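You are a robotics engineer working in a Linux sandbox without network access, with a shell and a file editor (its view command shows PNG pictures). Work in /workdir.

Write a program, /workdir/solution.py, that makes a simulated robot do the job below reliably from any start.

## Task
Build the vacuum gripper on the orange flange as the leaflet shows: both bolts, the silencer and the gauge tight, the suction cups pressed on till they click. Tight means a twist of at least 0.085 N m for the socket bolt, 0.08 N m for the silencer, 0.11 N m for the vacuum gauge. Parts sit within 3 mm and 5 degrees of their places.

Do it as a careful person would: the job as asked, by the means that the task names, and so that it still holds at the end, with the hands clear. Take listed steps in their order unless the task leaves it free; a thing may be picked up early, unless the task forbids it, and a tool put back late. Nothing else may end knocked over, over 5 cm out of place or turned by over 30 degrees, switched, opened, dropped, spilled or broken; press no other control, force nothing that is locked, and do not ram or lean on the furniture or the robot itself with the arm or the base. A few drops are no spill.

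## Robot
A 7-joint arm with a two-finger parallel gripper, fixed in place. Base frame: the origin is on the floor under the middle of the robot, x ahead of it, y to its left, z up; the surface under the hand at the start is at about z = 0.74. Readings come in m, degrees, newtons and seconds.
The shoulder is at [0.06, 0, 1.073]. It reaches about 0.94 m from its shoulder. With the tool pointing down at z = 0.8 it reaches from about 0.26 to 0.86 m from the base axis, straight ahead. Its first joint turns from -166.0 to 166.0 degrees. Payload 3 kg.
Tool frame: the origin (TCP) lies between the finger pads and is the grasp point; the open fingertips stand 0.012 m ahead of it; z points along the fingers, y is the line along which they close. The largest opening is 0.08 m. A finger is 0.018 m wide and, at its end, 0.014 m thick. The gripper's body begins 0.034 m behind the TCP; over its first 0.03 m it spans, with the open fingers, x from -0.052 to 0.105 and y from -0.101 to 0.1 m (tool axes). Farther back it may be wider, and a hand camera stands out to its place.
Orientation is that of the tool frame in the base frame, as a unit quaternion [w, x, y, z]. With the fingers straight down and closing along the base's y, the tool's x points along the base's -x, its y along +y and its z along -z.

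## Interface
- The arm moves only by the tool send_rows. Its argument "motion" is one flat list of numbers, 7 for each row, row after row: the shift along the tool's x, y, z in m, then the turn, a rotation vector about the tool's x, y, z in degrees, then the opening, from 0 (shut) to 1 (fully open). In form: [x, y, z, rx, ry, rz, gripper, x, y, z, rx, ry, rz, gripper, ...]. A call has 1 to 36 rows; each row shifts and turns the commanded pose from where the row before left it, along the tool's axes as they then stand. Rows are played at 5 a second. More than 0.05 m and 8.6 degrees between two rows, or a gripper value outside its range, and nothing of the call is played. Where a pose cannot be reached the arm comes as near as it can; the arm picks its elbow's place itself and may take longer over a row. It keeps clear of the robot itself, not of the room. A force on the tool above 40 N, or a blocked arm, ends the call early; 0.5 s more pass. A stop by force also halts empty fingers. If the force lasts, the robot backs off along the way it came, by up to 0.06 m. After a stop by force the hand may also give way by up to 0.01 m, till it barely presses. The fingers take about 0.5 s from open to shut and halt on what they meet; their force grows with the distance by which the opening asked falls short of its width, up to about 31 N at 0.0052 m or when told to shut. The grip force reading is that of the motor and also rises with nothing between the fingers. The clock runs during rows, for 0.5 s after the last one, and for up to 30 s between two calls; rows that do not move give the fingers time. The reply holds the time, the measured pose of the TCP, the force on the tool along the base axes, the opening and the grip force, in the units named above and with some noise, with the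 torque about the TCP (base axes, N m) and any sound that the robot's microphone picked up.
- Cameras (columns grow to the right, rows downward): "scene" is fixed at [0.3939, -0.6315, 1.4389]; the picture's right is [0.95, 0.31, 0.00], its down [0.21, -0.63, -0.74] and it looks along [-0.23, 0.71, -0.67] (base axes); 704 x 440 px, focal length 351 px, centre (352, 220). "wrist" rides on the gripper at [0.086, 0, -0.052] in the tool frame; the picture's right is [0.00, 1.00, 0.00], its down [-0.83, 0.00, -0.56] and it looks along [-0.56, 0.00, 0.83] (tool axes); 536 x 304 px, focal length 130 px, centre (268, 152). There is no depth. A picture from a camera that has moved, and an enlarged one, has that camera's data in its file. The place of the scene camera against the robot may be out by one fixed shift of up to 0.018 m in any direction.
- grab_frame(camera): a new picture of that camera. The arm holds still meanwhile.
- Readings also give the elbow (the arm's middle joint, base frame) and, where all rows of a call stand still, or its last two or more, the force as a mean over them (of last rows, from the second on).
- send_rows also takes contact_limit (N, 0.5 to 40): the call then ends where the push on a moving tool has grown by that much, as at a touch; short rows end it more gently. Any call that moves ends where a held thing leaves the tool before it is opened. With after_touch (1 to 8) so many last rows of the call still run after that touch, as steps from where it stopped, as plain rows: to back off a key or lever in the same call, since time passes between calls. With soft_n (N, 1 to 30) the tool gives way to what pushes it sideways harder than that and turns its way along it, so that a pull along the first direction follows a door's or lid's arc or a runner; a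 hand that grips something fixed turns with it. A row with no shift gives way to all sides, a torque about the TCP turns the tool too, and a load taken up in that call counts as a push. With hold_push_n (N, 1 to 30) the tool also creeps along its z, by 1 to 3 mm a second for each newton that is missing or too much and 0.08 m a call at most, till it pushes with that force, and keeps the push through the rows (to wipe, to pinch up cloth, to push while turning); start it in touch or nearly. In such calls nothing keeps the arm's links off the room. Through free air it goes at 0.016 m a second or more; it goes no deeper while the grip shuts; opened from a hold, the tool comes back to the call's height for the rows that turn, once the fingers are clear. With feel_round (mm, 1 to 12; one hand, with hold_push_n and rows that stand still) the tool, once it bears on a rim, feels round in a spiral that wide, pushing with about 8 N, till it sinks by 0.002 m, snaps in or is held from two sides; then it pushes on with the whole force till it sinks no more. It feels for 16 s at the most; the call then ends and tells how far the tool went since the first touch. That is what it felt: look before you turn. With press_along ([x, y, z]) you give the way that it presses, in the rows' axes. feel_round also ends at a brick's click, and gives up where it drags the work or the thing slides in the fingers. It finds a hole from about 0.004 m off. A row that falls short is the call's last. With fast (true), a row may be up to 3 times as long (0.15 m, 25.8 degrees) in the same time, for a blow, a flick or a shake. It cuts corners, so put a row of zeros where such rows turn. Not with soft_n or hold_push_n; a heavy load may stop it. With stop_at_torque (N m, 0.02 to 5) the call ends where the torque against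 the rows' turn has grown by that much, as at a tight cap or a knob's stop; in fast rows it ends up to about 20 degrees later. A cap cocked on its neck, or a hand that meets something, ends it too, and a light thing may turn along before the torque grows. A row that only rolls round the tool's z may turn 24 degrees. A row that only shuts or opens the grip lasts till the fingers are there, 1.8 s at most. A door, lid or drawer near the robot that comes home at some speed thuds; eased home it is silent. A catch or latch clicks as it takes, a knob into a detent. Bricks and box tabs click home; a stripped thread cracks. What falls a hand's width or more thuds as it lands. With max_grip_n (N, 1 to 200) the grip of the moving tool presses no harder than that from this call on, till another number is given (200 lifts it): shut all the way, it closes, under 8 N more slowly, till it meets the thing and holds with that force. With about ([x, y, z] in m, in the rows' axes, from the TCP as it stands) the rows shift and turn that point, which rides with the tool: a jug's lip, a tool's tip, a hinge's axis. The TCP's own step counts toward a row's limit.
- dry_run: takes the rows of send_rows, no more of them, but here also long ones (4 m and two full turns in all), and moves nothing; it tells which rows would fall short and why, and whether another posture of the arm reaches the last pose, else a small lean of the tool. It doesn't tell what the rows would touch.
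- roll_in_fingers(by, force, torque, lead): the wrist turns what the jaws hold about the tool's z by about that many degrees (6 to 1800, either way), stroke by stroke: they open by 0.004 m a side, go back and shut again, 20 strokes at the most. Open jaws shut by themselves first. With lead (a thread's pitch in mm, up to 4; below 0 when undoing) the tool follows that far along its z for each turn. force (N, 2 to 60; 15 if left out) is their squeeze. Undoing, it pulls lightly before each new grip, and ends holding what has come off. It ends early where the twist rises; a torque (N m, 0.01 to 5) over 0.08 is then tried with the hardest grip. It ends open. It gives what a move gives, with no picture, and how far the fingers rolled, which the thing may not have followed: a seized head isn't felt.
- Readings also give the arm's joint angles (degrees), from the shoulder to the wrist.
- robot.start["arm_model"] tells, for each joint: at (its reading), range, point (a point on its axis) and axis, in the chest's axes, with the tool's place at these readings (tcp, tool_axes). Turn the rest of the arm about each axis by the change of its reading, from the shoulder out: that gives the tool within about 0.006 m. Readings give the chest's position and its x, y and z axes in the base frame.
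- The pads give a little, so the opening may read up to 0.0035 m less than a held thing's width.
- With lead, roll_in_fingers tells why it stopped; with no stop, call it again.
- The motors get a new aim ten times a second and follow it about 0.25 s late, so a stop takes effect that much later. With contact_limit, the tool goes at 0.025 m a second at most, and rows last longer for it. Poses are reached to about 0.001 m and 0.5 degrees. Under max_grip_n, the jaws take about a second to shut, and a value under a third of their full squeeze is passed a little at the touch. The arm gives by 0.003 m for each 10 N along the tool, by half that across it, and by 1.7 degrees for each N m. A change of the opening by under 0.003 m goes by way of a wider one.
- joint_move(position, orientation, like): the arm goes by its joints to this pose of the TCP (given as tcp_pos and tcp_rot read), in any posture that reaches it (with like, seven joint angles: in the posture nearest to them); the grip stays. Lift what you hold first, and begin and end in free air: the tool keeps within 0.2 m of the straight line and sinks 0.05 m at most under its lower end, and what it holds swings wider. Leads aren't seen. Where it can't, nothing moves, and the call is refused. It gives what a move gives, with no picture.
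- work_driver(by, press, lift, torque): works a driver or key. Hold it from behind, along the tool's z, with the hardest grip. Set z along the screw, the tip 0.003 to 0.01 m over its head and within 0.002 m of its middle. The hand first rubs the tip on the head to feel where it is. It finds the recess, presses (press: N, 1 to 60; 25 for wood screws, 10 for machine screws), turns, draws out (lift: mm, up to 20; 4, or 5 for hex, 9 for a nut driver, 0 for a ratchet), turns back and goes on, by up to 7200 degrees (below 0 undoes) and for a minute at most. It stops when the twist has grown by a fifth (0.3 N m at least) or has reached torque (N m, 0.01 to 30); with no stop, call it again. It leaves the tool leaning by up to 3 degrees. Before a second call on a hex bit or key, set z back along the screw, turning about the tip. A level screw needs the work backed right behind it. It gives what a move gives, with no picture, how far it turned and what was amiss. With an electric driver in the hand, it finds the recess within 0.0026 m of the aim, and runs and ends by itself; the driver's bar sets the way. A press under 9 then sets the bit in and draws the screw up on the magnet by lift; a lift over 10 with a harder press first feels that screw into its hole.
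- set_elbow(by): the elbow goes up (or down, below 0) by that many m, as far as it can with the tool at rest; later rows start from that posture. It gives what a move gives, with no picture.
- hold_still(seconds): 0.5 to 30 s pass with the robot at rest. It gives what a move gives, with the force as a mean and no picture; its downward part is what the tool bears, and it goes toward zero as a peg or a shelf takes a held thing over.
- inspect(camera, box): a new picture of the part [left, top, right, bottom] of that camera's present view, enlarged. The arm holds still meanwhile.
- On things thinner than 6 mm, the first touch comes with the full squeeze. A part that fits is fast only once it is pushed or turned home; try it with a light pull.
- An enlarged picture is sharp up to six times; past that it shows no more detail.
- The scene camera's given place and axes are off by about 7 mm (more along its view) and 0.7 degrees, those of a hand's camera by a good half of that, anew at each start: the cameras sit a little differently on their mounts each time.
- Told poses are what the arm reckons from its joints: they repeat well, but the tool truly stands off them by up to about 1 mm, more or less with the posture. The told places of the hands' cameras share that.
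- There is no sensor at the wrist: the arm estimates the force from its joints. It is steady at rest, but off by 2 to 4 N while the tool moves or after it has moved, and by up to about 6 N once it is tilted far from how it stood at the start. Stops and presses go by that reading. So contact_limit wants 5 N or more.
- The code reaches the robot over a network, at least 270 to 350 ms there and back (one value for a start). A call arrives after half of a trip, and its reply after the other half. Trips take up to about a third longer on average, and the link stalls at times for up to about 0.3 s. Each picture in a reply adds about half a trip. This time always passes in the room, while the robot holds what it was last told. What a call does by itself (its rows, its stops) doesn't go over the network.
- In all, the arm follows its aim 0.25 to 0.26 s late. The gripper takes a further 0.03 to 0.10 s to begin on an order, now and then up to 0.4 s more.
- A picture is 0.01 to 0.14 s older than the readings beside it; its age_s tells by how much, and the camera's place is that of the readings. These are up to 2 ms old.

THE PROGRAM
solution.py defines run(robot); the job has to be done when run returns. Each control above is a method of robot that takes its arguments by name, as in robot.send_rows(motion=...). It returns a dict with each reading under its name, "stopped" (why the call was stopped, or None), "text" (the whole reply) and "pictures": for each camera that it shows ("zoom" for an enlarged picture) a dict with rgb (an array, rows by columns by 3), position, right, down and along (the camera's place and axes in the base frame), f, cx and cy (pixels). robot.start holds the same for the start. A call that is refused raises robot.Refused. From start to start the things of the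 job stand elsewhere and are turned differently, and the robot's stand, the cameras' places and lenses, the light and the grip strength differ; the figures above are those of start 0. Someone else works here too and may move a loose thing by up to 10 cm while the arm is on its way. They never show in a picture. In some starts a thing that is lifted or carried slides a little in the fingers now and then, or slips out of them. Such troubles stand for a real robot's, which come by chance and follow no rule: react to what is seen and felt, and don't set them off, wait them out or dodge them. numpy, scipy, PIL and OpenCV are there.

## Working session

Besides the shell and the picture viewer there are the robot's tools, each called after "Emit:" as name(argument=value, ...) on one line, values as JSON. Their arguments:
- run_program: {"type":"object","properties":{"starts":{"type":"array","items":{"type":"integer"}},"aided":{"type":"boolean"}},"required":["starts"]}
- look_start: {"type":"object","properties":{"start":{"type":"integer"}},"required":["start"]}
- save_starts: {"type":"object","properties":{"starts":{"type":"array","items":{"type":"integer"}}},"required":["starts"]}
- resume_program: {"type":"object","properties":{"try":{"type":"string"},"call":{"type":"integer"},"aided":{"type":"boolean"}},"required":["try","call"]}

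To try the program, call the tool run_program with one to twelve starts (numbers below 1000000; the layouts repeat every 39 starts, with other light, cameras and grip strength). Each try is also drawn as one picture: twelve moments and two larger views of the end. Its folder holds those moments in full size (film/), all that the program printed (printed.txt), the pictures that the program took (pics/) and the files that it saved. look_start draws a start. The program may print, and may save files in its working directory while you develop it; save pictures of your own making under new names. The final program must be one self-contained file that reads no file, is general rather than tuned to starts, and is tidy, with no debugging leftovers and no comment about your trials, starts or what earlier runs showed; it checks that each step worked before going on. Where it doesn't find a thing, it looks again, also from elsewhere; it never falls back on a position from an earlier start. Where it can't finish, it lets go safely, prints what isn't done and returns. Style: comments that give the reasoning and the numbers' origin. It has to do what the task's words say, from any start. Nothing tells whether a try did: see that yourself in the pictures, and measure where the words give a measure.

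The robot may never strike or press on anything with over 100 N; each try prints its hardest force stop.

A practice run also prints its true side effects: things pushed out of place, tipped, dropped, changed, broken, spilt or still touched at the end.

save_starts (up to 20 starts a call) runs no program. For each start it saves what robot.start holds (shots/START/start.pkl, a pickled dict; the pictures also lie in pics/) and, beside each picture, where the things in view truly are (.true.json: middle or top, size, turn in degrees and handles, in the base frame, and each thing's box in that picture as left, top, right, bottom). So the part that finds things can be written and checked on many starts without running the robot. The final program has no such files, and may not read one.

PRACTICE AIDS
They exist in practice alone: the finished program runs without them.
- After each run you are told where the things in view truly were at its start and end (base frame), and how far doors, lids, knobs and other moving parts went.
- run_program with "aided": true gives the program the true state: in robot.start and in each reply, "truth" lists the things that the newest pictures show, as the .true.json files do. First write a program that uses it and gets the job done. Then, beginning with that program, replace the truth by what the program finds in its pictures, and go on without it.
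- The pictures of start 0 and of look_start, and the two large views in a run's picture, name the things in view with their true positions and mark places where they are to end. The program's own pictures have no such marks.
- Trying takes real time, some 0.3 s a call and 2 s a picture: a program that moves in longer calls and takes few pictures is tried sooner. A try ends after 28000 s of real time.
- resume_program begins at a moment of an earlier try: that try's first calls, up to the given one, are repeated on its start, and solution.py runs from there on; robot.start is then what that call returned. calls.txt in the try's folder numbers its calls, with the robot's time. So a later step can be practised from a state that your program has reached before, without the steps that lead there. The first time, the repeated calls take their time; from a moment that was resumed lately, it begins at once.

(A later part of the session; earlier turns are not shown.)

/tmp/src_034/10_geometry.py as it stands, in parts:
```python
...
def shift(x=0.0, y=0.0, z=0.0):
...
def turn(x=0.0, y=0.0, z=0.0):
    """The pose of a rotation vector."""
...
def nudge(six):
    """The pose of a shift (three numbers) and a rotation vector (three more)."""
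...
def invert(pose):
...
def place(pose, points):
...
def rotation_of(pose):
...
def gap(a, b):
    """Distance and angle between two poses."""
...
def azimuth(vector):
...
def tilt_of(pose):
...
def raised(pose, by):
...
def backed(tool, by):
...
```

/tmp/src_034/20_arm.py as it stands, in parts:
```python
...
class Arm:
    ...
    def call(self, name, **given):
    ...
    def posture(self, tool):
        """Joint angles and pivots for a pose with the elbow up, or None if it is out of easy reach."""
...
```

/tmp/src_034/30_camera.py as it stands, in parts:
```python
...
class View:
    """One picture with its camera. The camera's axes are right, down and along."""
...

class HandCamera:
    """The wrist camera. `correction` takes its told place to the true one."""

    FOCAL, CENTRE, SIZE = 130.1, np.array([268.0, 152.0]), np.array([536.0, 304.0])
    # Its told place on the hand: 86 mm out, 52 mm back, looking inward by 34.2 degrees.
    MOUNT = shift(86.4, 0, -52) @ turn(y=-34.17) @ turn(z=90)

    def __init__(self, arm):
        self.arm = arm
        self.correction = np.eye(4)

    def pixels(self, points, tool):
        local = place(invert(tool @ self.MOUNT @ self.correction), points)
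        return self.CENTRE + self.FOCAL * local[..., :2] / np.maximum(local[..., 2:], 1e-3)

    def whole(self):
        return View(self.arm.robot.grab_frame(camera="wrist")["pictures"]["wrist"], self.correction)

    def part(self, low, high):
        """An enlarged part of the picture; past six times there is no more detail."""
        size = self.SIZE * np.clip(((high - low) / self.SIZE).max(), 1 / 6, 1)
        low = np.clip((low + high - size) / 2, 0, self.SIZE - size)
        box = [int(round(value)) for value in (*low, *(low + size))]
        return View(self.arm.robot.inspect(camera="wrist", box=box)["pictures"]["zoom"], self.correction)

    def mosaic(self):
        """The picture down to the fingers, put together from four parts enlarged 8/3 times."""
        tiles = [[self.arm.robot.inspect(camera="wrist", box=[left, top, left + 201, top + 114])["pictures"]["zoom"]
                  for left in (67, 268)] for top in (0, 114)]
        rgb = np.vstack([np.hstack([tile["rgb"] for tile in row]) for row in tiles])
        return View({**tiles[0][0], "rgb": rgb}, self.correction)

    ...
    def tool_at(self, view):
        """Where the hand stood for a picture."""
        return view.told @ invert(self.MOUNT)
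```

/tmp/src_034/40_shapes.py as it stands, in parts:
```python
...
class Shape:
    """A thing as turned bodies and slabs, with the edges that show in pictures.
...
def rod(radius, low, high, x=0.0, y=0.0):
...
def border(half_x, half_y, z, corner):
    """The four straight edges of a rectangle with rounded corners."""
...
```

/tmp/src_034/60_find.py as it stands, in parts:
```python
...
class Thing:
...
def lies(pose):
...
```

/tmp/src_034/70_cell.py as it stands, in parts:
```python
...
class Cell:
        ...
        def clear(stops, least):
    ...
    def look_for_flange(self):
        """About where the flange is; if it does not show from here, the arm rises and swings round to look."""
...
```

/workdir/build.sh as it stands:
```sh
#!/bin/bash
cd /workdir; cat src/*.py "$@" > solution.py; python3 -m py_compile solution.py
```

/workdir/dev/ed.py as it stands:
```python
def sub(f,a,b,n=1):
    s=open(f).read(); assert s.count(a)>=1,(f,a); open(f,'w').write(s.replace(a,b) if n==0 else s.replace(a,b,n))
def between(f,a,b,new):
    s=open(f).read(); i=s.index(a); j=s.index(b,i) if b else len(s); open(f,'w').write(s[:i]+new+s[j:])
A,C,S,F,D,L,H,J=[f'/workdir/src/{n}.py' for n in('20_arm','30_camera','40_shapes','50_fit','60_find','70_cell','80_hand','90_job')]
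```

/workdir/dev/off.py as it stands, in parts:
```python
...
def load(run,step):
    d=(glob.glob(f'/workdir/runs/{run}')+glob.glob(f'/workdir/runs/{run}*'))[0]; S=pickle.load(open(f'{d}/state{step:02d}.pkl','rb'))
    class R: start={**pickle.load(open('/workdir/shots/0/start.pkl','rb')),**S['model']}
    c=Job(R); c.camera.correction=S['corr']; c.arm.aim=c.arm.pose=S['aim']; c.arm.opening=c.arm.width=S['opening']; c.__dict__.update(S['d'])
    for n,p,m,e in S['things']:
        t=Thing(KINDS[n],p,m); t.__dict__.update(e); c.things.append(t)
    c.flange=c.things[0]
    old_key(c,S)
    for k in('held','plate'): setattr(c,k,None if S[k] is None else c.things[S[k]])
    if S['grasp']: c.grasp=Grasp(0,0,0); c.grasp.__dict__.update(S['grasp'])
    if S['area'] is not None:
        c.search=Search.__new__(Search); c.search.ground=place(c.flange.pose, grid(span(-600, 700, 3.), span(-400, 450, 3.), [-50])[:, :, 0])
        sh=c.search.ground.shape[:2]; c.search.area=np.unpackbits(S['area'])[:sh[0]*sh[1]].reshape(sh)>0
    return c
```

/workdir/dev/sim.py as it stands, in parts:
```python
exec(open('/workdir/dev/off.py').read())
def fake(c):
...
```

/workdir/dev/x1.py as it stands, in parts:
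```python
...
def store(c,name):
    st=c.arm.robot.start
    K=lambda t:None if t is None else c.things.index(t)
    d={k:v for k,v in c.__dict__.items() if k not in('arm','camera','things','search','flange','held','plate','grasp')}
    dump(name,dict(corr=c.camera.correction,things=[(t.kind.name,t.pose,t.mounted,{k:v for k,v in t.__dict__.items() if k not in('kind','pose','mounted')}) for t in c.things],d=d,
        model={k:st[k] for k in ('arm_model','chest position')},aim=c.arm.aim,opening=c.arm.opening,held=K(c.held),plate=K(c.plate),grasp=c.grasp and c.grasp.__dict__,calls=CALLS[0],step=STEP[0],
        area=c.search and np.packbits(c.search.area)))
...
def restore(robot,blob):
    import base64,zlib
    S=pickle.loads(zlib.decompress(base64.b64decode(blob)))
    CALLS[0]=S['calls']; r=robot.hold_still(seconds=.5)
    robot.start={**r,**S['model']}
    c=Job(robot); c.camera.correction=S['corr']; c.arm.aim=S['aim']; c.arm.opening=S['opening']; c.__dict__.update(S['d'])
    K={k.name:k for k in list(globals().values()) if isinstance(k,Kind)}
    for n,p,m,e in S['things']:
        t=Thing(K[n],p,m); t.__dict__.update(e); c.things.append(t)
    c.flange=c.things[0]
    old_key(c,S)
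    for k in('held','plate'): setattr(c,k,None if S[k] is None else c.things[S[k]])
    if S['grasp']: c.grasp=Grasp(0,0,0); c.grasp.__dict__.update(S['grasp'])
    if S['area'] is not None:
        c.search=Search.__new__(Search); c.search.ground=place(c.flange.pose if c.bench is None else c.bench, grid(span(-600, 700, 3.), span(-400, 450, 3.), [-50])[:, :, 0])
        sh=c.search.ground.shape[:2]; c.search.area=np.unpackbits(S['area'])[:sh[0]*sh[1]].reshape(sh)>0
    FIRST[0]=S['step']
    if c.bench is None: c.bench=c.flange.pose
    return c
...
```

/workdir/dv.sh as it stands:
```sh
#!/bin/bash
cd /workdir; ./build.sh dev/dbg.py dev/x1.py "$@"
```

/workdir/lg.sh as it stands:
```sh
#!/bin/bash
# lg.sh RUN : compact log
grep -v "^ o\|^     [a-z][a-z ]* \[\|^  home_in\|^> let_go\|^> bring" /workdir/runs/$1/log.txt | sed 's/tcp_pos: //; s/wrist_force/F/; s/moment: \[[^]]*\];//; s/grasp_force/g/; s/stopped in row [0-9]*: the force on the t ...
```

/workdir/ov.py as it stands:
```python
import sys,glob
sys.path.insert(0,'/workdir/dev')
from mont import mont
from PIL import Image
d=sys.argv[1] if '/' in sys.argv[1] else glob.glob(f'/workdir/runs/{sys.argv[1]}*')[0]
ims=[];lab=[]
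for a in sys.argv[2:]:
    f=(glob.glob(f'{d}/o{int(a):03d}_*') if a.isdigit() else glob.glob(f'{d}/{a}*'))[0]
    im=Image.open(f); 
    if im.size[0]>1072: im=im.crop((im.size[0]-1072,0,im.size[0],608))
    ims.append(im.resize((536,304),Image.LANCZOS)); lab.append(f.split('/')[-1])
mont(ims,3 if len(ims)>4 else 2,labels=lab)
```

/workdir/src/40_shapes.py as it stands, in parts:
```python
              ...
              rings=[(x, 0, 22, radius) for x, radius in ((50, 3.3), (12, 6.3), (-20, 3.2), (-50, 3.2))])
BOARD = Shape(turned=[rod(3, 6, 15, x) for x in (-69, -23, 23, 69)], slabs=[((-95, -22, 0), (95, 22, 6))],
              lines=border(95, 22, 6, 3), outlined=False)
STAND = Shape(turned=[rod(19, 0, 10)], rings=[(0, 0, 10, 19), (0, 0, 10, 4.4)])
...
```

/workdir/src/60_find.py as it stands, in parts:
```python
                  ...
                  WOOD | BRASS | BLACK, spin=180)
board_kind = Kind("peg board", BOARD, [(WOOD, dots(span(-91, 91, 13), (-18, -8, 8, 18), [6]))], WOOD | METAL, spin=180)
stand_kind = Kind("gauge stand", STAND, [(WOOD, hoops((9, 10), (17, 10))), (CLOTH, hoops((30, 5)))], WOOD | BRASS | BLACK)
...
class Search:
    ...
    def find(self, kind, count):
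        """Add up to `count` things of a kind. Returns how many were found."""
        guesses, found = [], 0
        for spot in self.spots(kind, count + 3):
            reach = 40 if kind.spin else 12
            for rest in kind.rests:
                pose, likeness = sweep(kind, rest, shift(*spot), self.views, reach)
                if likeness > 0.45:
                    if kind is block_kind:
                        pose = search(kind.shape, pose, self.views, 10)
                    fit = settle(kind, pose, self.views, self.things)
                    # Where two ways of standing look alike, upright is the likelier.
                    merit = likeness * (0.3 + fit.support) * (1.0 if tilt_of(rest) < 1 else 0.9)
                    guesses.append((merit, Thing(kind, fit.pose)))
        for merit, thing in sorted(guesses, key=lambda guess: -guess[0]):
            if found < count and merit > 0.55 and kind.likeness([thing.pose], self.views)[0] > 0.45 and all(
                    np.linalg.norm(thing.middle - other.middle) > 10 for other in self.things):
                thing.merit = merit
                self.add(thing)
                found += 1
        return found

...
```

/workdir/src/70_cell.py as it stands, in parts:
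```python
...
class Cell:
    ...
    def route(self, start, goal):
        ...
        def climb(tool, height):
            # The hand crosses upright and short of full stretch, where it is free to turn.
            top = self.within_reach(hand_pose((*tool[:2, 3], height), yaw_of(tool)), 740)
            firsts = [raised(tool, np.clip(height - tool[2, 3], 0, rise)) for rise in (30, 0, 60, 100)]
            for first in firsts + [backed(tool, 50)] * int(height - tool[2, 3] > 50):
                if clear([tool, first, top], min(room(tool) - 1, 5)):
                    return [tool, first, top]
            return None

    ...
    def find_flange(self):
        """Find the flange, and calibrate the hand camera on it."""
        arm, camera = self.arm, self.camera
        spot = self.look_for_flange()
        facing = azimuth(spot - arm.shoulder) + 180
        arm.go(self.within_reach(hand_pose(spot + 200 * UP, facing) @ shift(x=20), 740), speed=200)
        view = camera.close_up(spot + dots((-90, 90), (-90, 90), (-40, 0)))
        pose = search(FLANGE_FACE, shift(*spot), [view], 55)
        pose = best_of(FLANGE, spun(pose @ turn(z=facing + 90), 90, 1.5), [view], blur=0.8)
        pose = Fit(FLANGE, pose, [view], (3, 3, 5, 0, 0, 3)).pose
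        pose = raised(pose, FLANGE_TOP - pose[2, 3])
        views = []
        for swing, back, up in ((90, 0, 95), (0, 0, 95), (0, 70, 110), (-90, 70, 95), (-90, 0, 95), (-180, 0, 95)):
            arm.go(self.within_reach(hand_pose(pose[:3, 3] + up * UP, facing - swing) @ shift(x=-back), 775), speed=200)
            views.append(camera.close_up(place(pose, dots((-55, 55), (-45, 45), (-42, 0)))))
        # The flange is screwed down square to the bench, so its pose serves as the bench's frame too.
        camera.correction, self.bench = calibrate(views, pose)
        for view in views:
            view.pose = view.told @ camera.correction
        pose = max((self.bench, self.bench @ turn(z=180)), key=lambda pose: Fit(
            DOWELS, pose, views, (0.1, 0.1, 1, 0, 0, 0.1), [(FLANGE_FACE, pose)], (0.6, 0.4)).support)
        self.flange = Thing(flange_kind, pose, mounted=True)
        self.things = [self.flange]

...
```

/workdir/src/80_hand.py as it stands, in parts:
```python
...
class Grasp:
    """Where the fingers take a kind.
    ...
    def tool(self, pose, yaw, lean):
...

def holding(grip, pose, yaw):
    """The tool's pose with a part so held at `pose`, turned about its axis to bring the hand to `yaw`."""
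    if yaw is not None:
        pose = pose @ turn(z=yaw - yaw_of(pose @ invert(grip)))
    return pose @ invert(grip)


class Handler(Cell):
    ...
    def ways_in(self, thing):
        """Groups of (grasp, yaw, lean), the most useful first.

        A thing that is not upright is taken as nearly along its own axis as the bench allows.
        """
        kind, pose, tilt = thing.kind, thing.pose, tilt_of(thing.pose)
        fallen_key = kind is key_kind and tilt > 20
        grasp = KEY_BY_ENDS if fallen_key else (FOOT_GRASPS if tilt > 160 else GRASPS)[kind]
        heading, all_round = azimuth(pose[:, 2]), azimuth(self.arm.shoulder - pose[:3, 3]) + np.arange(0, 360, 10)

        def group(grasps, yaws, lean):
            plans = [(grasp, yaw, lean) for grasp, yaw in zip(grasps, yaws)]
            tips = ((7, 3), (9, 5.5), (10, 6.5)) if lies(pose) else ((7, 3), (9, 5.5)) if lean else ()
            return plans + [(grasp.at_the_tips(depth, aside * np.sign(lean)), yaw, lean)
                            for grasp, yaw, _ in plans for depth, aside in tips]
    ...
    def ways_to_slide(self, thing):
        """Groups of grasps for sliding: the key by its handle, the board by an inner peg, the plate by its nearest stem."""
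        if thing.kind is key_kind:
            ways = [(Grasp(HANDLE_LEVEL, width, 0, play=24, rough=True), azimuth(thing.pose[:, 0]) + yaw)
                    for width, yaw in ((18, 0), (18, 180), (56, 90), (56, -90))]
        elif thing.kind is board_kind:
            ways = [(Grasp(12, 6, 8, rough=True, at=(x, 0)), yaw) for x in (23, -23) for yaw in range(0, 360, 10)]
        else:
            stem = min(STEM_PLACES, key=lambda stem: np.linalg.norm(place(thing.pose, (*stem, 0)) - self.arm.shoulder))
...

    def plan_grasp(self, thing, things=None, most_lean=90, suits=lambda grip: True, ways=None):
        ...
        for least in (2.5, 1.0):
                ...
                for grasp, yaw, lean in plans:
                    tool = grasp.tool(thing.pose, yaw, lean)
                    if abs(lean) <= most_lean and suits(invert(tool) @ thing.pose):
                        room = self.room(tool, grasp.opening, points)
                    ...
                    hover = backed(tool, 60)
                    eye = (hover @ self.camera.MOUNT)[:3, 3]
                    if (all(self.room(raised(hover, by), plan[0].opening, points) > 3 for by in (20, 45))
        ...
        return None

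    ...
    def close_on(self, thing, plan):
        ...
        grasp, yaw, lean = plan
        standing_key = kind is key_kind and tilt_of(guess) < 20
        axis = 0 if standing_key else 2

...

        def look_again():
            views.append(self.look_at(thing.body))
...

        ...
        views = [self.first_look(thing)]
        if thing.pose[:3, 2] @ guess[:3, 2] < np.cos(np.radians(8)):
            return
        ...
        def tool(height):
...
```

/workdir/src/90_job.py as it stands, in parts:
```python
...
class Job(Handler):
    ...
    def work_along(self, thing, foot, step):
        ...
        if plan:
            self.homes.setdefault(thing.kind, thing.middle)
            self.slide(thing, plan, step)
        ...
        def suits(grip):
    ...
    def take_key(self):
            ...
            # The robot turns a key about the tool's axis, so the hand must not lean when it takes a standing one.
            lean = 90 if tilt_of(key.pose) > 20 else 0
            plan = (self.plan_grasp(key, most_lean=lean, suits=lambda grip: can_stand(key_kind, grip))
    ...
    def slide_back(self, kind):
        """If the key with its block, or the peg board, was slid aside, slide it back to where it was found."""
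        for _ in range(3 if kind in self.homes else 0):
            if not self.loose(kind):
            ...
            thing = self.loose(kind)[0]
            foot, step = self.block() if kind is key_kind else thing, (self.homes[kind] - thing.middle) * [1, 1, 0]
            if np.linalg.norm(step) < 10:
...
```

```bash
cd /workdir; grep -n "MOUNT\|FOCAL\|CENTRE\|SIZE" src/*.py dev/*.py | grep -v "^dev/e_\|^dev/old" | cut -c1-170; cat > /tmp/e.py <<'EOF'
exec(open('/workdir/dev/ed.py').read())
between(C,'class HandCamera:','    def whole(self):','''class HandCamera:
    """The wrist camera. `mount` is its told place on the hand; `correction` takes that to the true one."""

    def __init__(self, arm):
        self.arm, self.correction = arm, np.eye(4)
        picture = arm.robot.start["pictures"]["wrist"]
        self.focal, self.centre = picture["f"], np.array([picture["cx"], picture["cy"]])
        self.size = np.array(picture["rgb"].shape[1::-1], float)
        self.mount = invert(arm.pose) @ View(picture).told

    def read_mount(self):
        """A reading of the hand's pose has 0.2 mm of noise, so the mount is taken as a mean of ten."""
        told, misses = self.whole().told, []
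        for _ in range(10):
            self.arm.call("hold_still", seconds=0.5)
            miss = invert(self.arm.pose @ self.mount) @ told
            misses.append([*miss[:3, 3], *rotation_of(miss)])
        self.mount = self.mount @ nudge(np.mean(misses, 0))

    def pixels(self, points, tool):
        local = place(invert(tool @ self.mount @ self.correction), points)
        return self.centre + self.focal * local[..., :2] / np.maximum(local[..., 2:], 1e-3)

''')
sub(C,'self.SIZE','self.size',0)
sub(C,'''        size = self.size * np.clip(((high - low) / self.size).max(), 1 / 6, 1)
        low = np.clip((low + high - size) / 2, 0, self.size - size)''','''        size = self.size * np.clip(((high - low) / self.size).max(), 1 / 6, 1)
        low = np.clip((low + high - size) / 2, 0, self.size - size)''')
sub(C,'invert(self.MOUNT)','invert(self.mount)')
sub(H,'self.camera.MOUNT','self.camera.mount')
sub(L,'''        spot = self.look_for_flange()
''','''        camera.read_mount()
        spot = self.look_for_flange()
''')
# key slant known to the planner
sub(H,'''def holding(grip, pose, yaw):''','''def stands_key(thing):
    return thing.kind is key_kind and tilt_of(thing.pose) < 20


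def gripping(thing, grasp, yaw, lean):
    """A thing's pose once the fingers have shut on it, and the tool's."""
    pose = thing.pose
    if stands_key(thing):
        # A key that leans in its hole is set upright across the pads; along them the hand leans with it.
        foot = shift(*pose[:3, 3]) @ turn(z=yaw)
        slant = np.degrees(np.arcsin(foot[:3, 0] @ pose[:3, 2]))
        pose, lean = foot @ turn(y=slant) @ turn(z=azimuth(pose[:, 0]) - yaw), lean - slant
    return pose, grasp.tool(pose, yaw, lean)


def holding(grip, pose, yaw):''')
sub(H,'stands_key','is_standing_key',0)
sub(H,'''                    tool = grasp.tool(thing.pose, yaw, lean)
                    if abs(lean) <= most_lean and suits(invert(tool) @ thing.pose):''','''                    pose, tool = gripping(thing, grasp, yaw, lean)
                    if abs(lean) <= most_lean and suits(invert(tool) @ pose):''')
between(H,'''        standing_key = kind is key_kind and tilt_of(guess) < 20''','''        def look_again():''','''        standing_key = is_standing_key(thing)
        axis = 0 if standing_key else 2

        def gripped():
            swing = azimuth(thing.pose[:, axis]) - azimuth(guess[:, axis]) if standing_key or lies(guess) else 0
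            return gripping(thing, grasp, yaw + swing, lean)

''')
sub(H,'''        if thing.pose[:3, 2] @ guess[:3, 2] < np.cos(np.radians(8)):''','''        # Each degree that the hand leans with the key moves the wrist by 4 mm, which may take it out of reach.
        if thing.pose[:3, 2] @ guess[:3, 2] < np.cos(np.radians(2 if standing_key else 8)):''')
sub(H,"fallen_key = kind is key_kind and tilt > 20","fallen_key = kind is key_kind and not is_standing_key(thing)")
sub(J,"lean = 90 if tilt_of(key.pose) > 20 else 0","lean = 0 if is_standing_key(key) else 90")
# climbing with a stretched arm
between(L,'''            firsts = [raised(tool''','''                if clear([tool, first, top]''','''            firsts = [raised(tool, np.clip(height - tool[2, 3], 0, rise)) for rise in (30, 0, 60, 100)]
            firsts += [backed(tool, 50)] * int(height - tool[2, 3] > 50)
            # An arm near full stretch cannot rise straight up, so it goes as little of that way as it may.
            for first in sorted(firsts, key=lambda first: 0 if arm.posture(first) else 1 + gap(tool, first)[0]):
''')
sub(J,"self.homes.setdefault(thing.kind, thing.middle)","self.homes.setdefault(thing.kind.name, thing.middle)")
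sub(J,"range(3 if kind in self.homes else 0)","range(5 if kind.name in self.homes else 0)")
sub(J,"self.homes[kind]","self.homes[kind.name]")
sub('/workdir/dev/x1.py',"dict(corr=c.camera.correction,","dict(corr=c.camera.correction,mount=c.camera.mount,")
sub('/workdir/dev/x1.py',"robot.start={**r,**S['model']}","robot.start={**r,**S['model'],'pictures':robot.grab_frame(camera='wrist')['pictures']}")
sub('/workdir/dev/x1.py',"c=Job(robot); c.camera.correction=S['corr'];","c=Job(robot); c.camera.mount=S.get('mount',shift(86.4,0,-52)@turn(y=-34.17)@turn(z=90)); c.camera.correction=S['corr'];")
sub('/workdir/dev/off.py',"c=Job(R); c.camera.correction","c=Job(R); c.camera.mount=S.get('mount',shift(86.4,0,-52)@turn(y=-34.17)@turn(z=90)); c.camera.correction")
EOF
python3 /tmp/e.py; ./dv.sh; cat src/30_camera.py | sed -n 36,90p; ./lg.sh 035_start55 150 | grep -v "^     \[\|contact_limit" | head -120
```

```text
src/30_camera.py:42:    FOCAL, CENTRE, SIZE = 130.1, np.array([268.0, 152.0]), np.array([536.0, 304.0])
src/30_camera.py:44:    MOUNT = shift(86.4, 0, -52) @ turn(y=-34.17) @ turn(z=90)
src/30_camera.py:51:        local = place(invert(tool @ self.MOUNT @ self.correction), points)
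src/30_camera.py:52:        return self.CENTRE + self.FOCAL * local[..., :2] / np.maximum(local[..., 2:], 1e-3)
src/30_camera.py:59:        size = self.SIZE * np.clip(((high - low) / self.SIZE).max(), 1 / 6, 1)
src/30_camera.py:60:        low = np.clip((low + high - size) / 2, 0, self.SIZE - size)
src/30_camera.py:72:        pixels = np.clip(self.pixels(points, self.arm.pose), 0, self.SIZE)
src/30_camera.py:77:        return view.told @ invert(self.MOUNT)
src/80_hand.py:145:                    eye = (hover @ self.camera.MOUNT)[:3, 3]
dev/shp.py:17:                for v in vs: v.tool=v.told@invert(HandCamera.MOUNT); v.screens=[(hand_shape(GRASPS[KINDS[name]].opening),v.tool)]
dev/t1.py:7:        sort_paints(v,cloth); wipe(v,Shape(slabs=finger_slabs(80)),v.told@invert(HandCamera.MOUNT))
dev/t5.py:9:            v=pic(d,f'{z:03d}_zoom',corr); v.tool=v.told@invert(HandCamera.MOUNT); v.screens=[(hand_shape(19.5),v.tool)]; v.call=int(l[0]); v.t=float(l[1]); o
        return cv2.remap(image, pixels.astype(np.float32), None, cv2.INTER_LINEAR, borderMode=cv2.BORDER_REPLICATE)


class HandCamera:
    """The wrist camera. `mount` is its told place on the hand; `correction` takes that to the true one."""

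    def __init__(self, arm):
        self.arm, self.correction = arm, np.eye(4)
        picture = arm.robot.start["pictures"]["wrist"]
        self.focal, self.centre = picture["f"], np.array([picture["cx"], picture["cy"]])
        self.size = np.array(picture["rgb"].shape[1::-1], float)
        self.mount = invert(arm.pose) @ View(picture).told

    def read_mount(self):
        """A reading of the hand's pose has 0.2 mm of noise, so the mount is taken as a mean of ten."""
        told, misses = self.whole().told, []
        for _ in range(10):
            self.arm.call("hold_still", seconds=0.5)
            miss = invert(self.arm.pose @ self.mount) @ told
            misses.append([*miss[:3, 3], *rotation_of(miss)])
        self.mount = self.mount @ nudge(np.mean(misses, 0))

    def pixels(self, points, tool):
        local = place(invert(tool @ self.mount @ self.correction), points)
        return self.centre + self.focal * local[..., :2] / np.maximum(local[..., 2:], 1e-3)

    def whole(self):
        return View(self.arm.robot.grab_frame(camera="wrist")["pictures"]["wrist"], self.correction)

    def part(self, low, high):
        """An enlarged part of the picture; past six times there is no more detail."""
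        size = self.size * np.clip(((high - low) / self.size).max(), 1 / 6, 1)
        low = np.clip((low + high - size) / 2, 0, self.size - size)
        box = [int(round(value)) for value in (*low, *(low + size))]
        return View(self.arm.robot.inspect(camera="wrist", box=box)["pictures"]["zoom"], self.correction)

    def mosaic(self):
        """The picture down to the fingers, put together from four parts enlarged 8/3 times."""
        tiles = [[self.arm.robot.inspect(camera="wrist", box=[left, top, left + 201, top + 114])["pictures"]["zoom"]
                  for left in (67, 268)] for top in (0, 114)]
        rgb = np.vstack([np.hstack([tile["rgb"] for tile in row]) for row in tiles])
        return View({**tiles[0][0], "rgb": rgb}, self.correction)

    def close_up(self, points):
        pixels = np.clip(self.pixels(points, self.arm.pose), 0, self.size)
        return self.part(pixels.min(0), pixels.max(0))

    def tool_at(self, view):
        """Where the hand stood for a picture."""
        return view.told @ invert(self.mount)


==== 0 finding the flange t=0 call=0 [ 48.  -3.   1. 127.   0.  57.  49.]
==== 1 looking over the bench t=21 call=15 [  14.   30.   42.  116.  -29.   44. -162.]
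> survey t=21
==== 2 the adapter disc t=42 call=35 [ 39.  33.  20.  80. -12.  68.  15.]
> pick adapter disc t=42 call=35 [384. 407. 747.] tilt 0 yaw -88 lean 0 depth 6
  height adapter disc -0.21 want 0.0
==== 3 the gripper plate t=107 call=75 [  14.   35.   43.  114.  -34.   45. -154.]
> pick gripper plate t=107 call=75 [225. 697. 764.] tilt 0 yaw 7 lean 0 depth 6
  height gripper plate 14.18 want 14.0
==== 4 putting in bolt 1 t=170 call=120 [ 50.  23.   5. 116.  -3.  41.  49.]
> pick socket bolt t=170 call=120 [529. 574. 756.] tilt 0 yaw -89 lean 0 depth 8
  height socket bolt -15.54 want -15.0
==== 5 putting in bolt 2 t=205 call=146 [ 28.  25.  26. 117. -16.  41. -51.]
> pick socket bolt t=205 call=146 [593. 300. 755.] tilt 0 yaw 139 lean 10 depth 7
> put_down  t=221 call=156
> pick socket bolt t=232 call=161 [601. 117. 756.] tilt 0 yaw -128 lean 0 depth 8
!! TROUBLE the socket bolt is not where it was seen ['fetch', 'pick', 'close_on', 'first_look']
> recover  t=238 call=164
> survey t=244
> pick socket bolt t=261 call=187 [615. 124. 743.] tilt 86 yaw 202 lean 0 depth 10
> put_down  t=288 call=197
> survey t=297
> pick socket bolt t=316 call=223 [598. 117. 743.] tilt 86 yaw 192 lean 0 depth 10
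> put_down  t=345 call=233
> survey t=353
> pick socket bolt t=370 call=258 [600. 116. 742.] tilt 86 yaw 191 lean 0 depth 10
> put_down  t=400 call=270
> survey t=409
> pick socket bolt t=431 call=297 [598. 116. 743.] tilt 86 yaw 191 lean 0 depth 10
> put_down  t=461 call=309
> survey t=470
> pick socket bolt t=487 call=334 [597. 117. 743.] tilt 86 yaw 192 lean 0 depth 10
!! TROUBLE something on the bench has been moved ['mount', 'fetch', 'pick', 'close_on']
> recover  t=505 call=336
> survey t=511
> pick socket bolt t=564 call=390 [627.  53. 743.] tilt 86 yaw -54 lean 0 depth 10
> put_down  t=605 call=400
> survey t=616
> pick socket bolt t=634 call=425 [598. 118. 743.] tilt 86 yaw 194 lean 0 depth 10
> put_down  t=660 call=435
> survey t=669
> pick socket bolt t=686 call=460 [598. 117. 743.] tilt 86 yaw 192 lean 0 depth 10
> put_down  t=712 call=470
> survey t=721
> pick socket bolt t=742 call=497 [597. 117. 743.] tilt 86 yaw 191 lean 0 depth 10
> put_down  t=771 call=509
> survey t=780
> pick socket bolt t=796 call=534 [598. 119. 743.] tilt 86 yaw 192 lean 0 depth 10
> put_down  t=826 call=547
> survey t=837
> pick socket bolt t=855 call=574 [598. 117. 742.] tilt 86 yaw 190 lean 0 depth 10
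> put_down  t=882 call=584
> survey t=891
> pick socket bolt t=908 call=609 [598. 117. 743.] tilt 86 yaw 192 lean 0 depth 10
> put_down  t=936 call=619
> survey t=945
> pick socket bolt t=962 call=644 [598. 117. 743.] tilt 86 yaw 192 lean 0 depth 10
> put_down  t=988 call=654
> survey t=997
  t=1014.4 joint_move {'position': [0.4104296630161875, 0.4463185247668491, 1.08], 'orientation': [-2.6776461525629134e-17, -0.4372928022066762, 0.899
> pick socket bolt t=1022 call=682 [598. 117. 744.] tilt 86 yaw 192 lean 45 depth 10
> put_down  t=1049 call=692
> pick socket bolt t=1067 call=699 [597. 117. 756.] tilt 0 yaw -128 lean 0 depth 8
  height socket bolt -15.22 want -15.0
==== 6 tightening bolt 1 t=1104 call=724 [ 59.  24.  -1. 116.   1.  39.  81.]
> pick hex key t=1104 call=724 [575. 351. 793.] tilt 0 yaw 220 lean 0 depth 0
  t=1204.1 work_driver {'by': 3600, 'press': 10, 'lift': 5, 'torque': 0.25} 
  t=1263.2 work_driver {'by': 3600, 'press': 10, 'lift': 5, 'torque': 0.25} 
  t=1289.3 work_driver {'by': 3600, 'press': 10, 'lift': 5, 'torque': 0.25} STOP:the twist has grown
  t=1310.5 work_driver {'by': 3600, 'press': 10, 'lift': 5, 'torque': 0.25} STOP:the twist has grown
==== 7 tightening bolt 2 t=1313 call=777 [  15.   24.   41.  115.  -20.   48. -112.]
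  t=1391.0 work_driver {'by': 3600, 'press': 10, 'lift': 5, 'torque': 0.25} 
  t=1452.4 work_driver {'by': 3600, 'press': 10, 'lift': 5, 'torque': 0.25} 
  t=1480.2 work_driver {'by': 3600, 'press': 10, 'lift': 5, 'torque': 0.25} STOP:the twist has grown
  t=1506.4 work_driver {'by': 3600, 'press': 10, 'lift': 5, 'torque': 0.25} STOP:the twist has grown
==== 8 putting the key back t=1509 call=814 [ 26.  22.  32. 115. -15.  45. -57.]
==== 9 the ejector cartridge t=1525 call=825 [ 22.  27.  13. 112.  -9.  41.   0.]
> pick ejector cartridge t=1525 call=825 [460. 258. 758.] tilt 0 yaw -107 lean 0 depth 6
  height ejector cartridge 6.96 want 7.0
==== 10 the silencer t=1561 call=855 [ 27.  25.  29. 115. -17.  44. -33.]
> pick silencer t=1561 call=855 [666. 392. 753.] tilt 0 yaw -107 lean 0 depth 6
  height silencer 23.08 want 23.2
  t=1670.8 roll_in_fingers {'by': 1440, 'force': 15, 'torque': 0.18, 'lead': 1.4} 
  t=1701.8 roll_in_fingers {'by': 1440, 'force': 15, 'torque': 0.18, 'lead': 1.4} STOP:the twist at the wrist rose to the torque asked for
  twist borne 0.38 11s
  height silencer 20.03 want 20.0
==== 11 the vacuum gauge t=1720 call=916 [ 60.  21.  -5. 116.   2.  44. -18.]
> pick vacuum gauge t=1720 call=916 [469. 562. 754.] tilt 0 yaw 34 lean 0 depth 7
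  height vacuum gauge 35.11 want 35.2
  t=1852.0 roll_in_fingers {'by': 1440, 'force': 15, 'torque': 0.21000000000000002, 'lead': 1.0} STOP:the twist at the wrist rose to the torque asked 
  twist borne 0.32 9s
  height vacuum gauge 31.95 want 32.1
==== 12 suction cup 1 t=1875 call=979 [ 54.  19.  -3. 116.   1.  45. -24.]
> pick suction cup t=1875 call=979 [541. 527. 753.] tilt 0 yaw -102 lean 0 depth -2
  height suction cup 39.89 want 40.3
==== 13 suction cup 2 t=1914 call=1011 [ 58.  23. -10. 110.   5.  47.   5.]
> pick suction cup t=1914 call=1011 [297. 450. 754.] tilt 0 yaw -118 lean 0 depth -2
  height suction cup 40.03 want 40.3
==== 14 suction cup 3 t=1946 call=1037 [ 54.  15.  -5. 123.   2.  42. -48.]
> pick suction cup t=1946 call=1037 [442. 612. 754.] tilt 0 yaw 28 lean 0 depth -2
  height suction cup 40.06 want 40.3
==== 15 suction cup 4 t=1990 call=1069 [ 62.  26.  -1. 105.   1.  49. -45.]
> pick suction cup t=1990 call=1069 [724. 343. 752.] tilt 0 yaw -113 lean 0 depth -2
  height suction cup 40.01 want 40.3
==== 16 putting the block back t=2026 call=1097 [ 62.  18.   1. 117.  -0.  45. -47.]
==== 17 putting the peg board back t=2026 call=1097 [ 62.  18.   1. 117.  -0.  45. -47.]
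END t= 2028.9
```

```bash
cd /workdir; cat > /tmp/e.py <<'EOF'
exec(open('/workdir/dev/ed.py').read())
sub(D,'''                    guesses.append((merit, Thing(kind, fit.pose)))''','''                    # From so far off, the height of what it rests on is known better than the pictures tell it.
                    guesses.append((merit, Thing(kind, raised(fit.pose, pose[2, 3] - fit.pose[2, 3]))))''')
EOF
python3 /tmp/e.py; ./dv.sh; ./lg.sh 035_start56 170 | grep -v "^     \[\|contact_limit" | head -60;  ./lg.sh 035_start35 170 | grep -v "^     \[\|contact_limit" | grep -A40 "==== 6"; grep "^     [a-z][a-z ]* \[" runs/035_start61/log.txt | head -16
```

```text
==== 0 finding the flange t=0 call=0 [ 13. -37.   2. 147.   1.  70.  14.]
==== 1 looking over the bench t=21 call=15 [  -5.   29.   56.  126.  -36.   43. -156.]
> survey t=21
==== 2 the adapter disc t=44 call=35 [ 16.  26.  40.  97. -19.  63.  16.]
> pick adapter disc t=44 call=35 [284. 633. 747.] tilt 0 yaw -70 lean 0 depth 6
!! TROUBLE something on the bench has been moved ['mount', 'fetch', 'pick', 'close_on']
> recover  t=64 call=37
> survey t=69
> pick adapter disc t=86 call=60 [357. 698. 747.] tilt 0 yaw -73 lean 0 depth 6
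> put_down  t=117 call=72
  t=120.4 send_rows {} STOP:stopped in row 12: the held thing left the tool; the command
!! TROUBLE the arm did not get where it was sent (stopped in row 12: the held thing left the tool; the commanded pose is now the measured one) ['mount', 'fetch', 'put_dow
> recover  t=120 call=73
!! TROUBLE the adapter disc is not in the fingers as it should be ['work', 'attempt', 'recover', 'check_grip']
> survey t=126
> pick adapter disc t=178 call=126 [173. 627. 747.] tilt 0 yaw -60 lean 0 depth 6
  height adapter disc -0.45 want 0.0
==== 3 the gripper plate t=245 call=151 [ 56.  18.  -4. 128.   3.  34.  93.]
> pick gripper plate t=245 call=151 [241. 477. 763.] tilt 0 yaw -31 lean 0 depth 6
  height gripper plate 13.87 want 14.0
==== 4 putting in bolt 1 t=286 call=175 [ 41.  16.  10. 128.  -4.  36.  52.]
> pick socket bolt t=286 call=175 [321. 370. 756.] tilt 0 yaw 55 lean 10 depth 8
  height socket bolt -15.45 want -15.0
==== 5 putting in bolt 2 t=323 call=198 [ 28.  18.  24. 126. -26.  42. -59.]
> pick socket bolt t=323 call=198 [493. 525. 756.] tilt 0 yaw -100 lean 0 depth 8
  height socket bolt -15.24 want -15.0
==== 6 tightening bolt 1 t=364 call=229 [ 49.  16.   4. 128.  -1.  36.  79.]
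> pick hex key t=364 call=229 [605. 278. 793.] tilt 0 yaw 225 lean 0 depth 0
  t=451.3 work_driver {'by': 3600, 'press': 10, 'lift': 5, 'torque': 0.25} 
  t=504.9 work_driver {'by': 3600, 'press': 10, 'lift': 5, 'torque': 0.25} STOP:the twist has grown
  t=525.0 work_driver {'by': 3600, 'press': 10, 'lift': 5, 'torque': 0.25} STOP:the twist has grown
==== 7 tightening bolt 2 t=528 call=265 [ 27.  11.  23. 128.  -7.  42. -39.]
  t=612.0 work_driver {'by': 3600, 'press': 10, 'lift': 5, 'torque': 0.25} 
  t=671.6 work_driver {'by': 3600, 'press': 10, 'lift': 5, 'torque': 0.25} STOP:the twist has grown
  t=694.6 work_driver {'by': 3600, 'press': 10, 'lift': 5, 'torque': 0.25} STOP:the twist has grown
==== 8 putting the key back t=697 call=295 [ 22.  12.  31. 127. -10.  42. -81.]
==== 9 the ejector cartridge t=723 call=314 [ 16.  25.  11. 114.  -8.  41. -12.]
> pick ejector cartridge t=723 call=314 [425. 634. 759.] tilt 0 yaw -80 lean 0 depth 6
  height ejector cartridge 7.06 want 7.0
==== 10 the silencer t=754 call=339 [ 24.  15.  28. 128. -11.  39. -36.]
> pick silencer t=754 call=339 [511. 487. 754.] tilt 0 yaw 187 lean 0 depth 6
  height silencer 23.01 want 23.2
  t=862.5 roll_in_fingers {'by': 1440, 'force': 15, 'torque': 0.18, 'lead': 1.4} 
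  t=885.6 roll_in_fingers {'by': 1440, 'force': 15, 'torque': 0.18, 'lead': 1.4} STOP:the twist at the wrist rose to the torque asked for
  twist borne 0.36 15s
  height silencer 19.89 want 20.0
==== 11 the vacuum gauge t=912 call=399 [ 64.  13. -13. 128.   5.  40.  -7.]
> pick vacuum gauge t=912 call=399 [380. 648. 754.] tilt 0 yaw -76 lean 0 depth 7
  height vacuum gauge 34.92 want 35.2
  t=1033.1 roll_in_fingers {'by': 1440, 'force': 15, 'torque': 0.21000000000000002, 'lead': 1.0} STOP:the twist at the wrist rose to the torque asked for
  twist borne 0.47 9s
  height vacuum gauge 31.84 want 32.1
==== 12 suction cup 1 t=1051 call=450 [ 59.  11. -12. 128.   3.  41. -26.]
> pick suction cup t=1051 call=450 [598. 437. 753.] tilt 0 yaw -101 lean 0 depth -2
  height suction cup 40.16 want 40.3
==== 13 suction cup 2 t=1081 call=474 [ 63.  16. -20. 122.   7.  43.  -1.]
> pick suction cup t=1081 call=474 [338. 332. 753.] tilt 0 yaw -110 lean 0 depth -2
  height suction cup 40.21 want 40.3
==== 14 suction cup 3 t=1119 call=505 [ 63.   8. -19. 133.   4.  40. -50.]
> pick suction cup t=1119 call=505 [409. 194. 753.] tilt 0 yaw -111 lean 0 depth -2
==== 6 tightening bolt 1 t=397 call=235 [ 50.  50. -15.  71.  12.  62.  59.]
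> make_room hex key t=397 call=235
> draw_nearer hex key drilled block hex key t=397 call=235
> pick suction cup t=397 call=235 [662. 280. 753.] tilt 0 yaw -115 lean 0 depth -2
> put_down  t=413 call=245
> make_room hex key t=425 call=250
> draw_nearer hex key drilled block hex key t=425 call=250
> slide peg board t=425 call=250 [-37. -15.   0.]
> pick peg board t=425 call=250 [753. 279. 749.] tilt 0 yaw 250 lean 0 depth 8 ROUGH
> survey t=447
> make_room hex key t=463 call=281
> draw_nearer hex key drilled block hex key t=463 call=281
> pick silencer t=463 call=281 [719. 186. 754.] tilt 0 yaw -114 lean 0 depth 6
> put_down  t=495 call=295
> make_room hex key t=510 call=302
> draw_nearer hex key drilled block hex key t=510 call=302
> slide peg board t=510 call=302 [-37. -15.   0.]
> pick peg board t=510 call=302 [718. 263. 749.] tilt 0 yaw 250 lean 0 depth 8 ROUGH
> survey t=534
> make_room hex key t=551 call=335
> draw_nearer hex key drilled block hex key t=551 call=335
> slide hex key t=551 call=335 [-78. -33.   0.]
> pick hex key t=551 call=335 [858. 333. 793.] tilt 1 yaw 241 lean -30 depth 0 ROUGH
> survey t=590
> pick hex key t=606 call=370 [780. 300. 793.] tilt 0 yaw 240 lean 0 depth 0
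  t=710.3 work_driver {'by': 3600, 'press': 10, 'lift': 5, 'torque': 0.25} 
  t=764.6 work_driver {'by': 3600, 'press': 10, 'lift': 5, 'torque': 0.25} STOP:the twist has grown
  t=785.4 work_driver {'by': 3600, 'press': 10, 'lift': 5, 'torque': 0.25} STOP:the twist has grown
==== 7 tightening bolt 2 t=788 call=407 [  18.   48.   28.   72.  -23.   65. -114.]
Traceback (most recent call last):
  File "solution.py", line 2219, in run
    globals().get('experiment',Job.work)(c)
    ~~~~~~~~~~~~~~~~~~~~~~~~~~~~~~~~~~~~^^^
  File "solution.py", line 2066, in work
    while steps and self.attempt(*steps[0]):
                    ~~~~~~~~~~~~^^^^^^^^^^^
  File "solution.py", line 2192, in _a
    log(f"==== {STEP[0]} {name} t={self.arm.reply['t']:.0f} call={CALLS[0]}",np.round(self.arm.reply['joint angles'])); store(self,f'state{STEP[0]:02d}')
                                                                                                                        ~~~~~^^^^^^^^^^^^^^^^^^^^^^^^^^^^
  File "solution.py", line 2183, in store
    dump(name,dict(corr=c.camera.correction,things=[(t.kind.name,t.pose,t.mounted,{k:v for k,v in t.__dict__.items() if k not in('kind','pose','mounted')}) for t in c.thi
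```

```bash
cd /workdir; python3 - <<'EOF'
import json
for t in json.load(open('shots/55/pics/000_wrist.true.json')) if True else []:
    print(t) if isinstance(t,dict) and any(w in str(t) for w in('board','block','stand')) else None
EOF
grep -B1 -A8 "pick peg board" runs/035_start35/log.txt | cut -c1-150 | head -24; python3 ov.py runs/035_start35 $(grep -A4 "pick peg board" runs/035_start35/log.txt | grep -o "^ o[0-9]*" | tr -d ' o' | sed -n 3p)
```

```text
> slide peg board t=425 call=250 [-37. -15.   0.]
> pick peg board t=425 call=250 [753. 279. 749.] tilt 0 yaw 250 lean 0 depth 8 ROUGH
 o94 fit_resting BOARD 1.00 [0.6  0.48 0.04 0.   0.   0.03]
 o95 fit_resting BOARD 1.00 [-0.08  0.15  0.04  0.    0.    0.03]
 o96 fit_resting BOARD 1.00 [ 0.05 -0.01  0.04  0.    0.   -0.05]
 o97 fit_resting BOARD 1.00 [-0.07 -0.11  0.06  0.    0.    0.  ]
  home_in [ 0.19 -0.05  0.43] 2.6s
 o98 fit_resting BOARD 1.00 [-0.03 -0.03  0.01  0.    0.    0.02]
> let_go  t=444 call=259
> survey t=447
--
> slide peg board t=510 call=302 [-37. -15.   0.]
> pick peg board t=510 call=302 [718. 263. 749.] tilt 0 yaw 250 lean 0 depth 8 ROUGH
 o106 fit_resting BOARD 1.00 [ 0.43  0.44  0.19  0.    0.   -0.03]
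 o107 fit_resting BOARD 1.00 [-0.25  0.11  0.19  0.    0.   -0.04]
 o108 fit_resting BOARD 1.00 [-0.06  0.    0.19  0.    0.   -0.01]
 o109 fit_resting BOARD 1.00 [ 0.02 -0.02  0.05  0.    0.    0.01]
  home_in [ 0.04 -0.45  0.69] 5.0s
 o110 fit_resting BOARD 1.00 [-0.02 -0.01  0.04  0.    0.    0.01]
> let_go  t=531 call=313
> survey t=534
```

View /tmp/a.png

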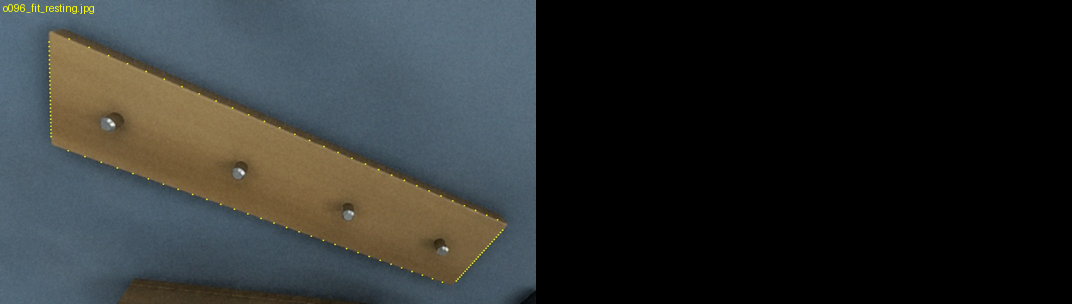

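```bash
cd /workdir; cat > /tmp/e.py <<'EOF'
exec(open('/workdir/dev/ed.py').read())
sub(S,'''BOARD = Shape(turned=[rod(3, 6, 15, x) for x in (-69, -23, 23, 69)], slabs=[((-95, -22, 0), (95, 22, 6))],
              lines=border(95, 22, 6, 3), outlined=False)''','''BOARD = Shape(turned=[rod(3, 8, 15, x) for x in (-69, -23, 23, 69)], slabs=[((-95, -22, 0), (95, 22, 8))],
              lines=border(95, 22, 8, 3), outlined=False)''')
sub(D,"(-18, -8, 8, 18), [6]))]","(-18, -8, 8, 18), [8]))]")
sub(H,"Grasp(12, 6, 8, rough=True, at=(x, 0))","Grasp(14, 6, 8, rough=True, at=(x, 0))")
EOF
python3 /tmp/e.py; ./dv.sh; rm -rf /tmp/src_038; cp -r src /tmp/src_038
```

```text
(no output)
```

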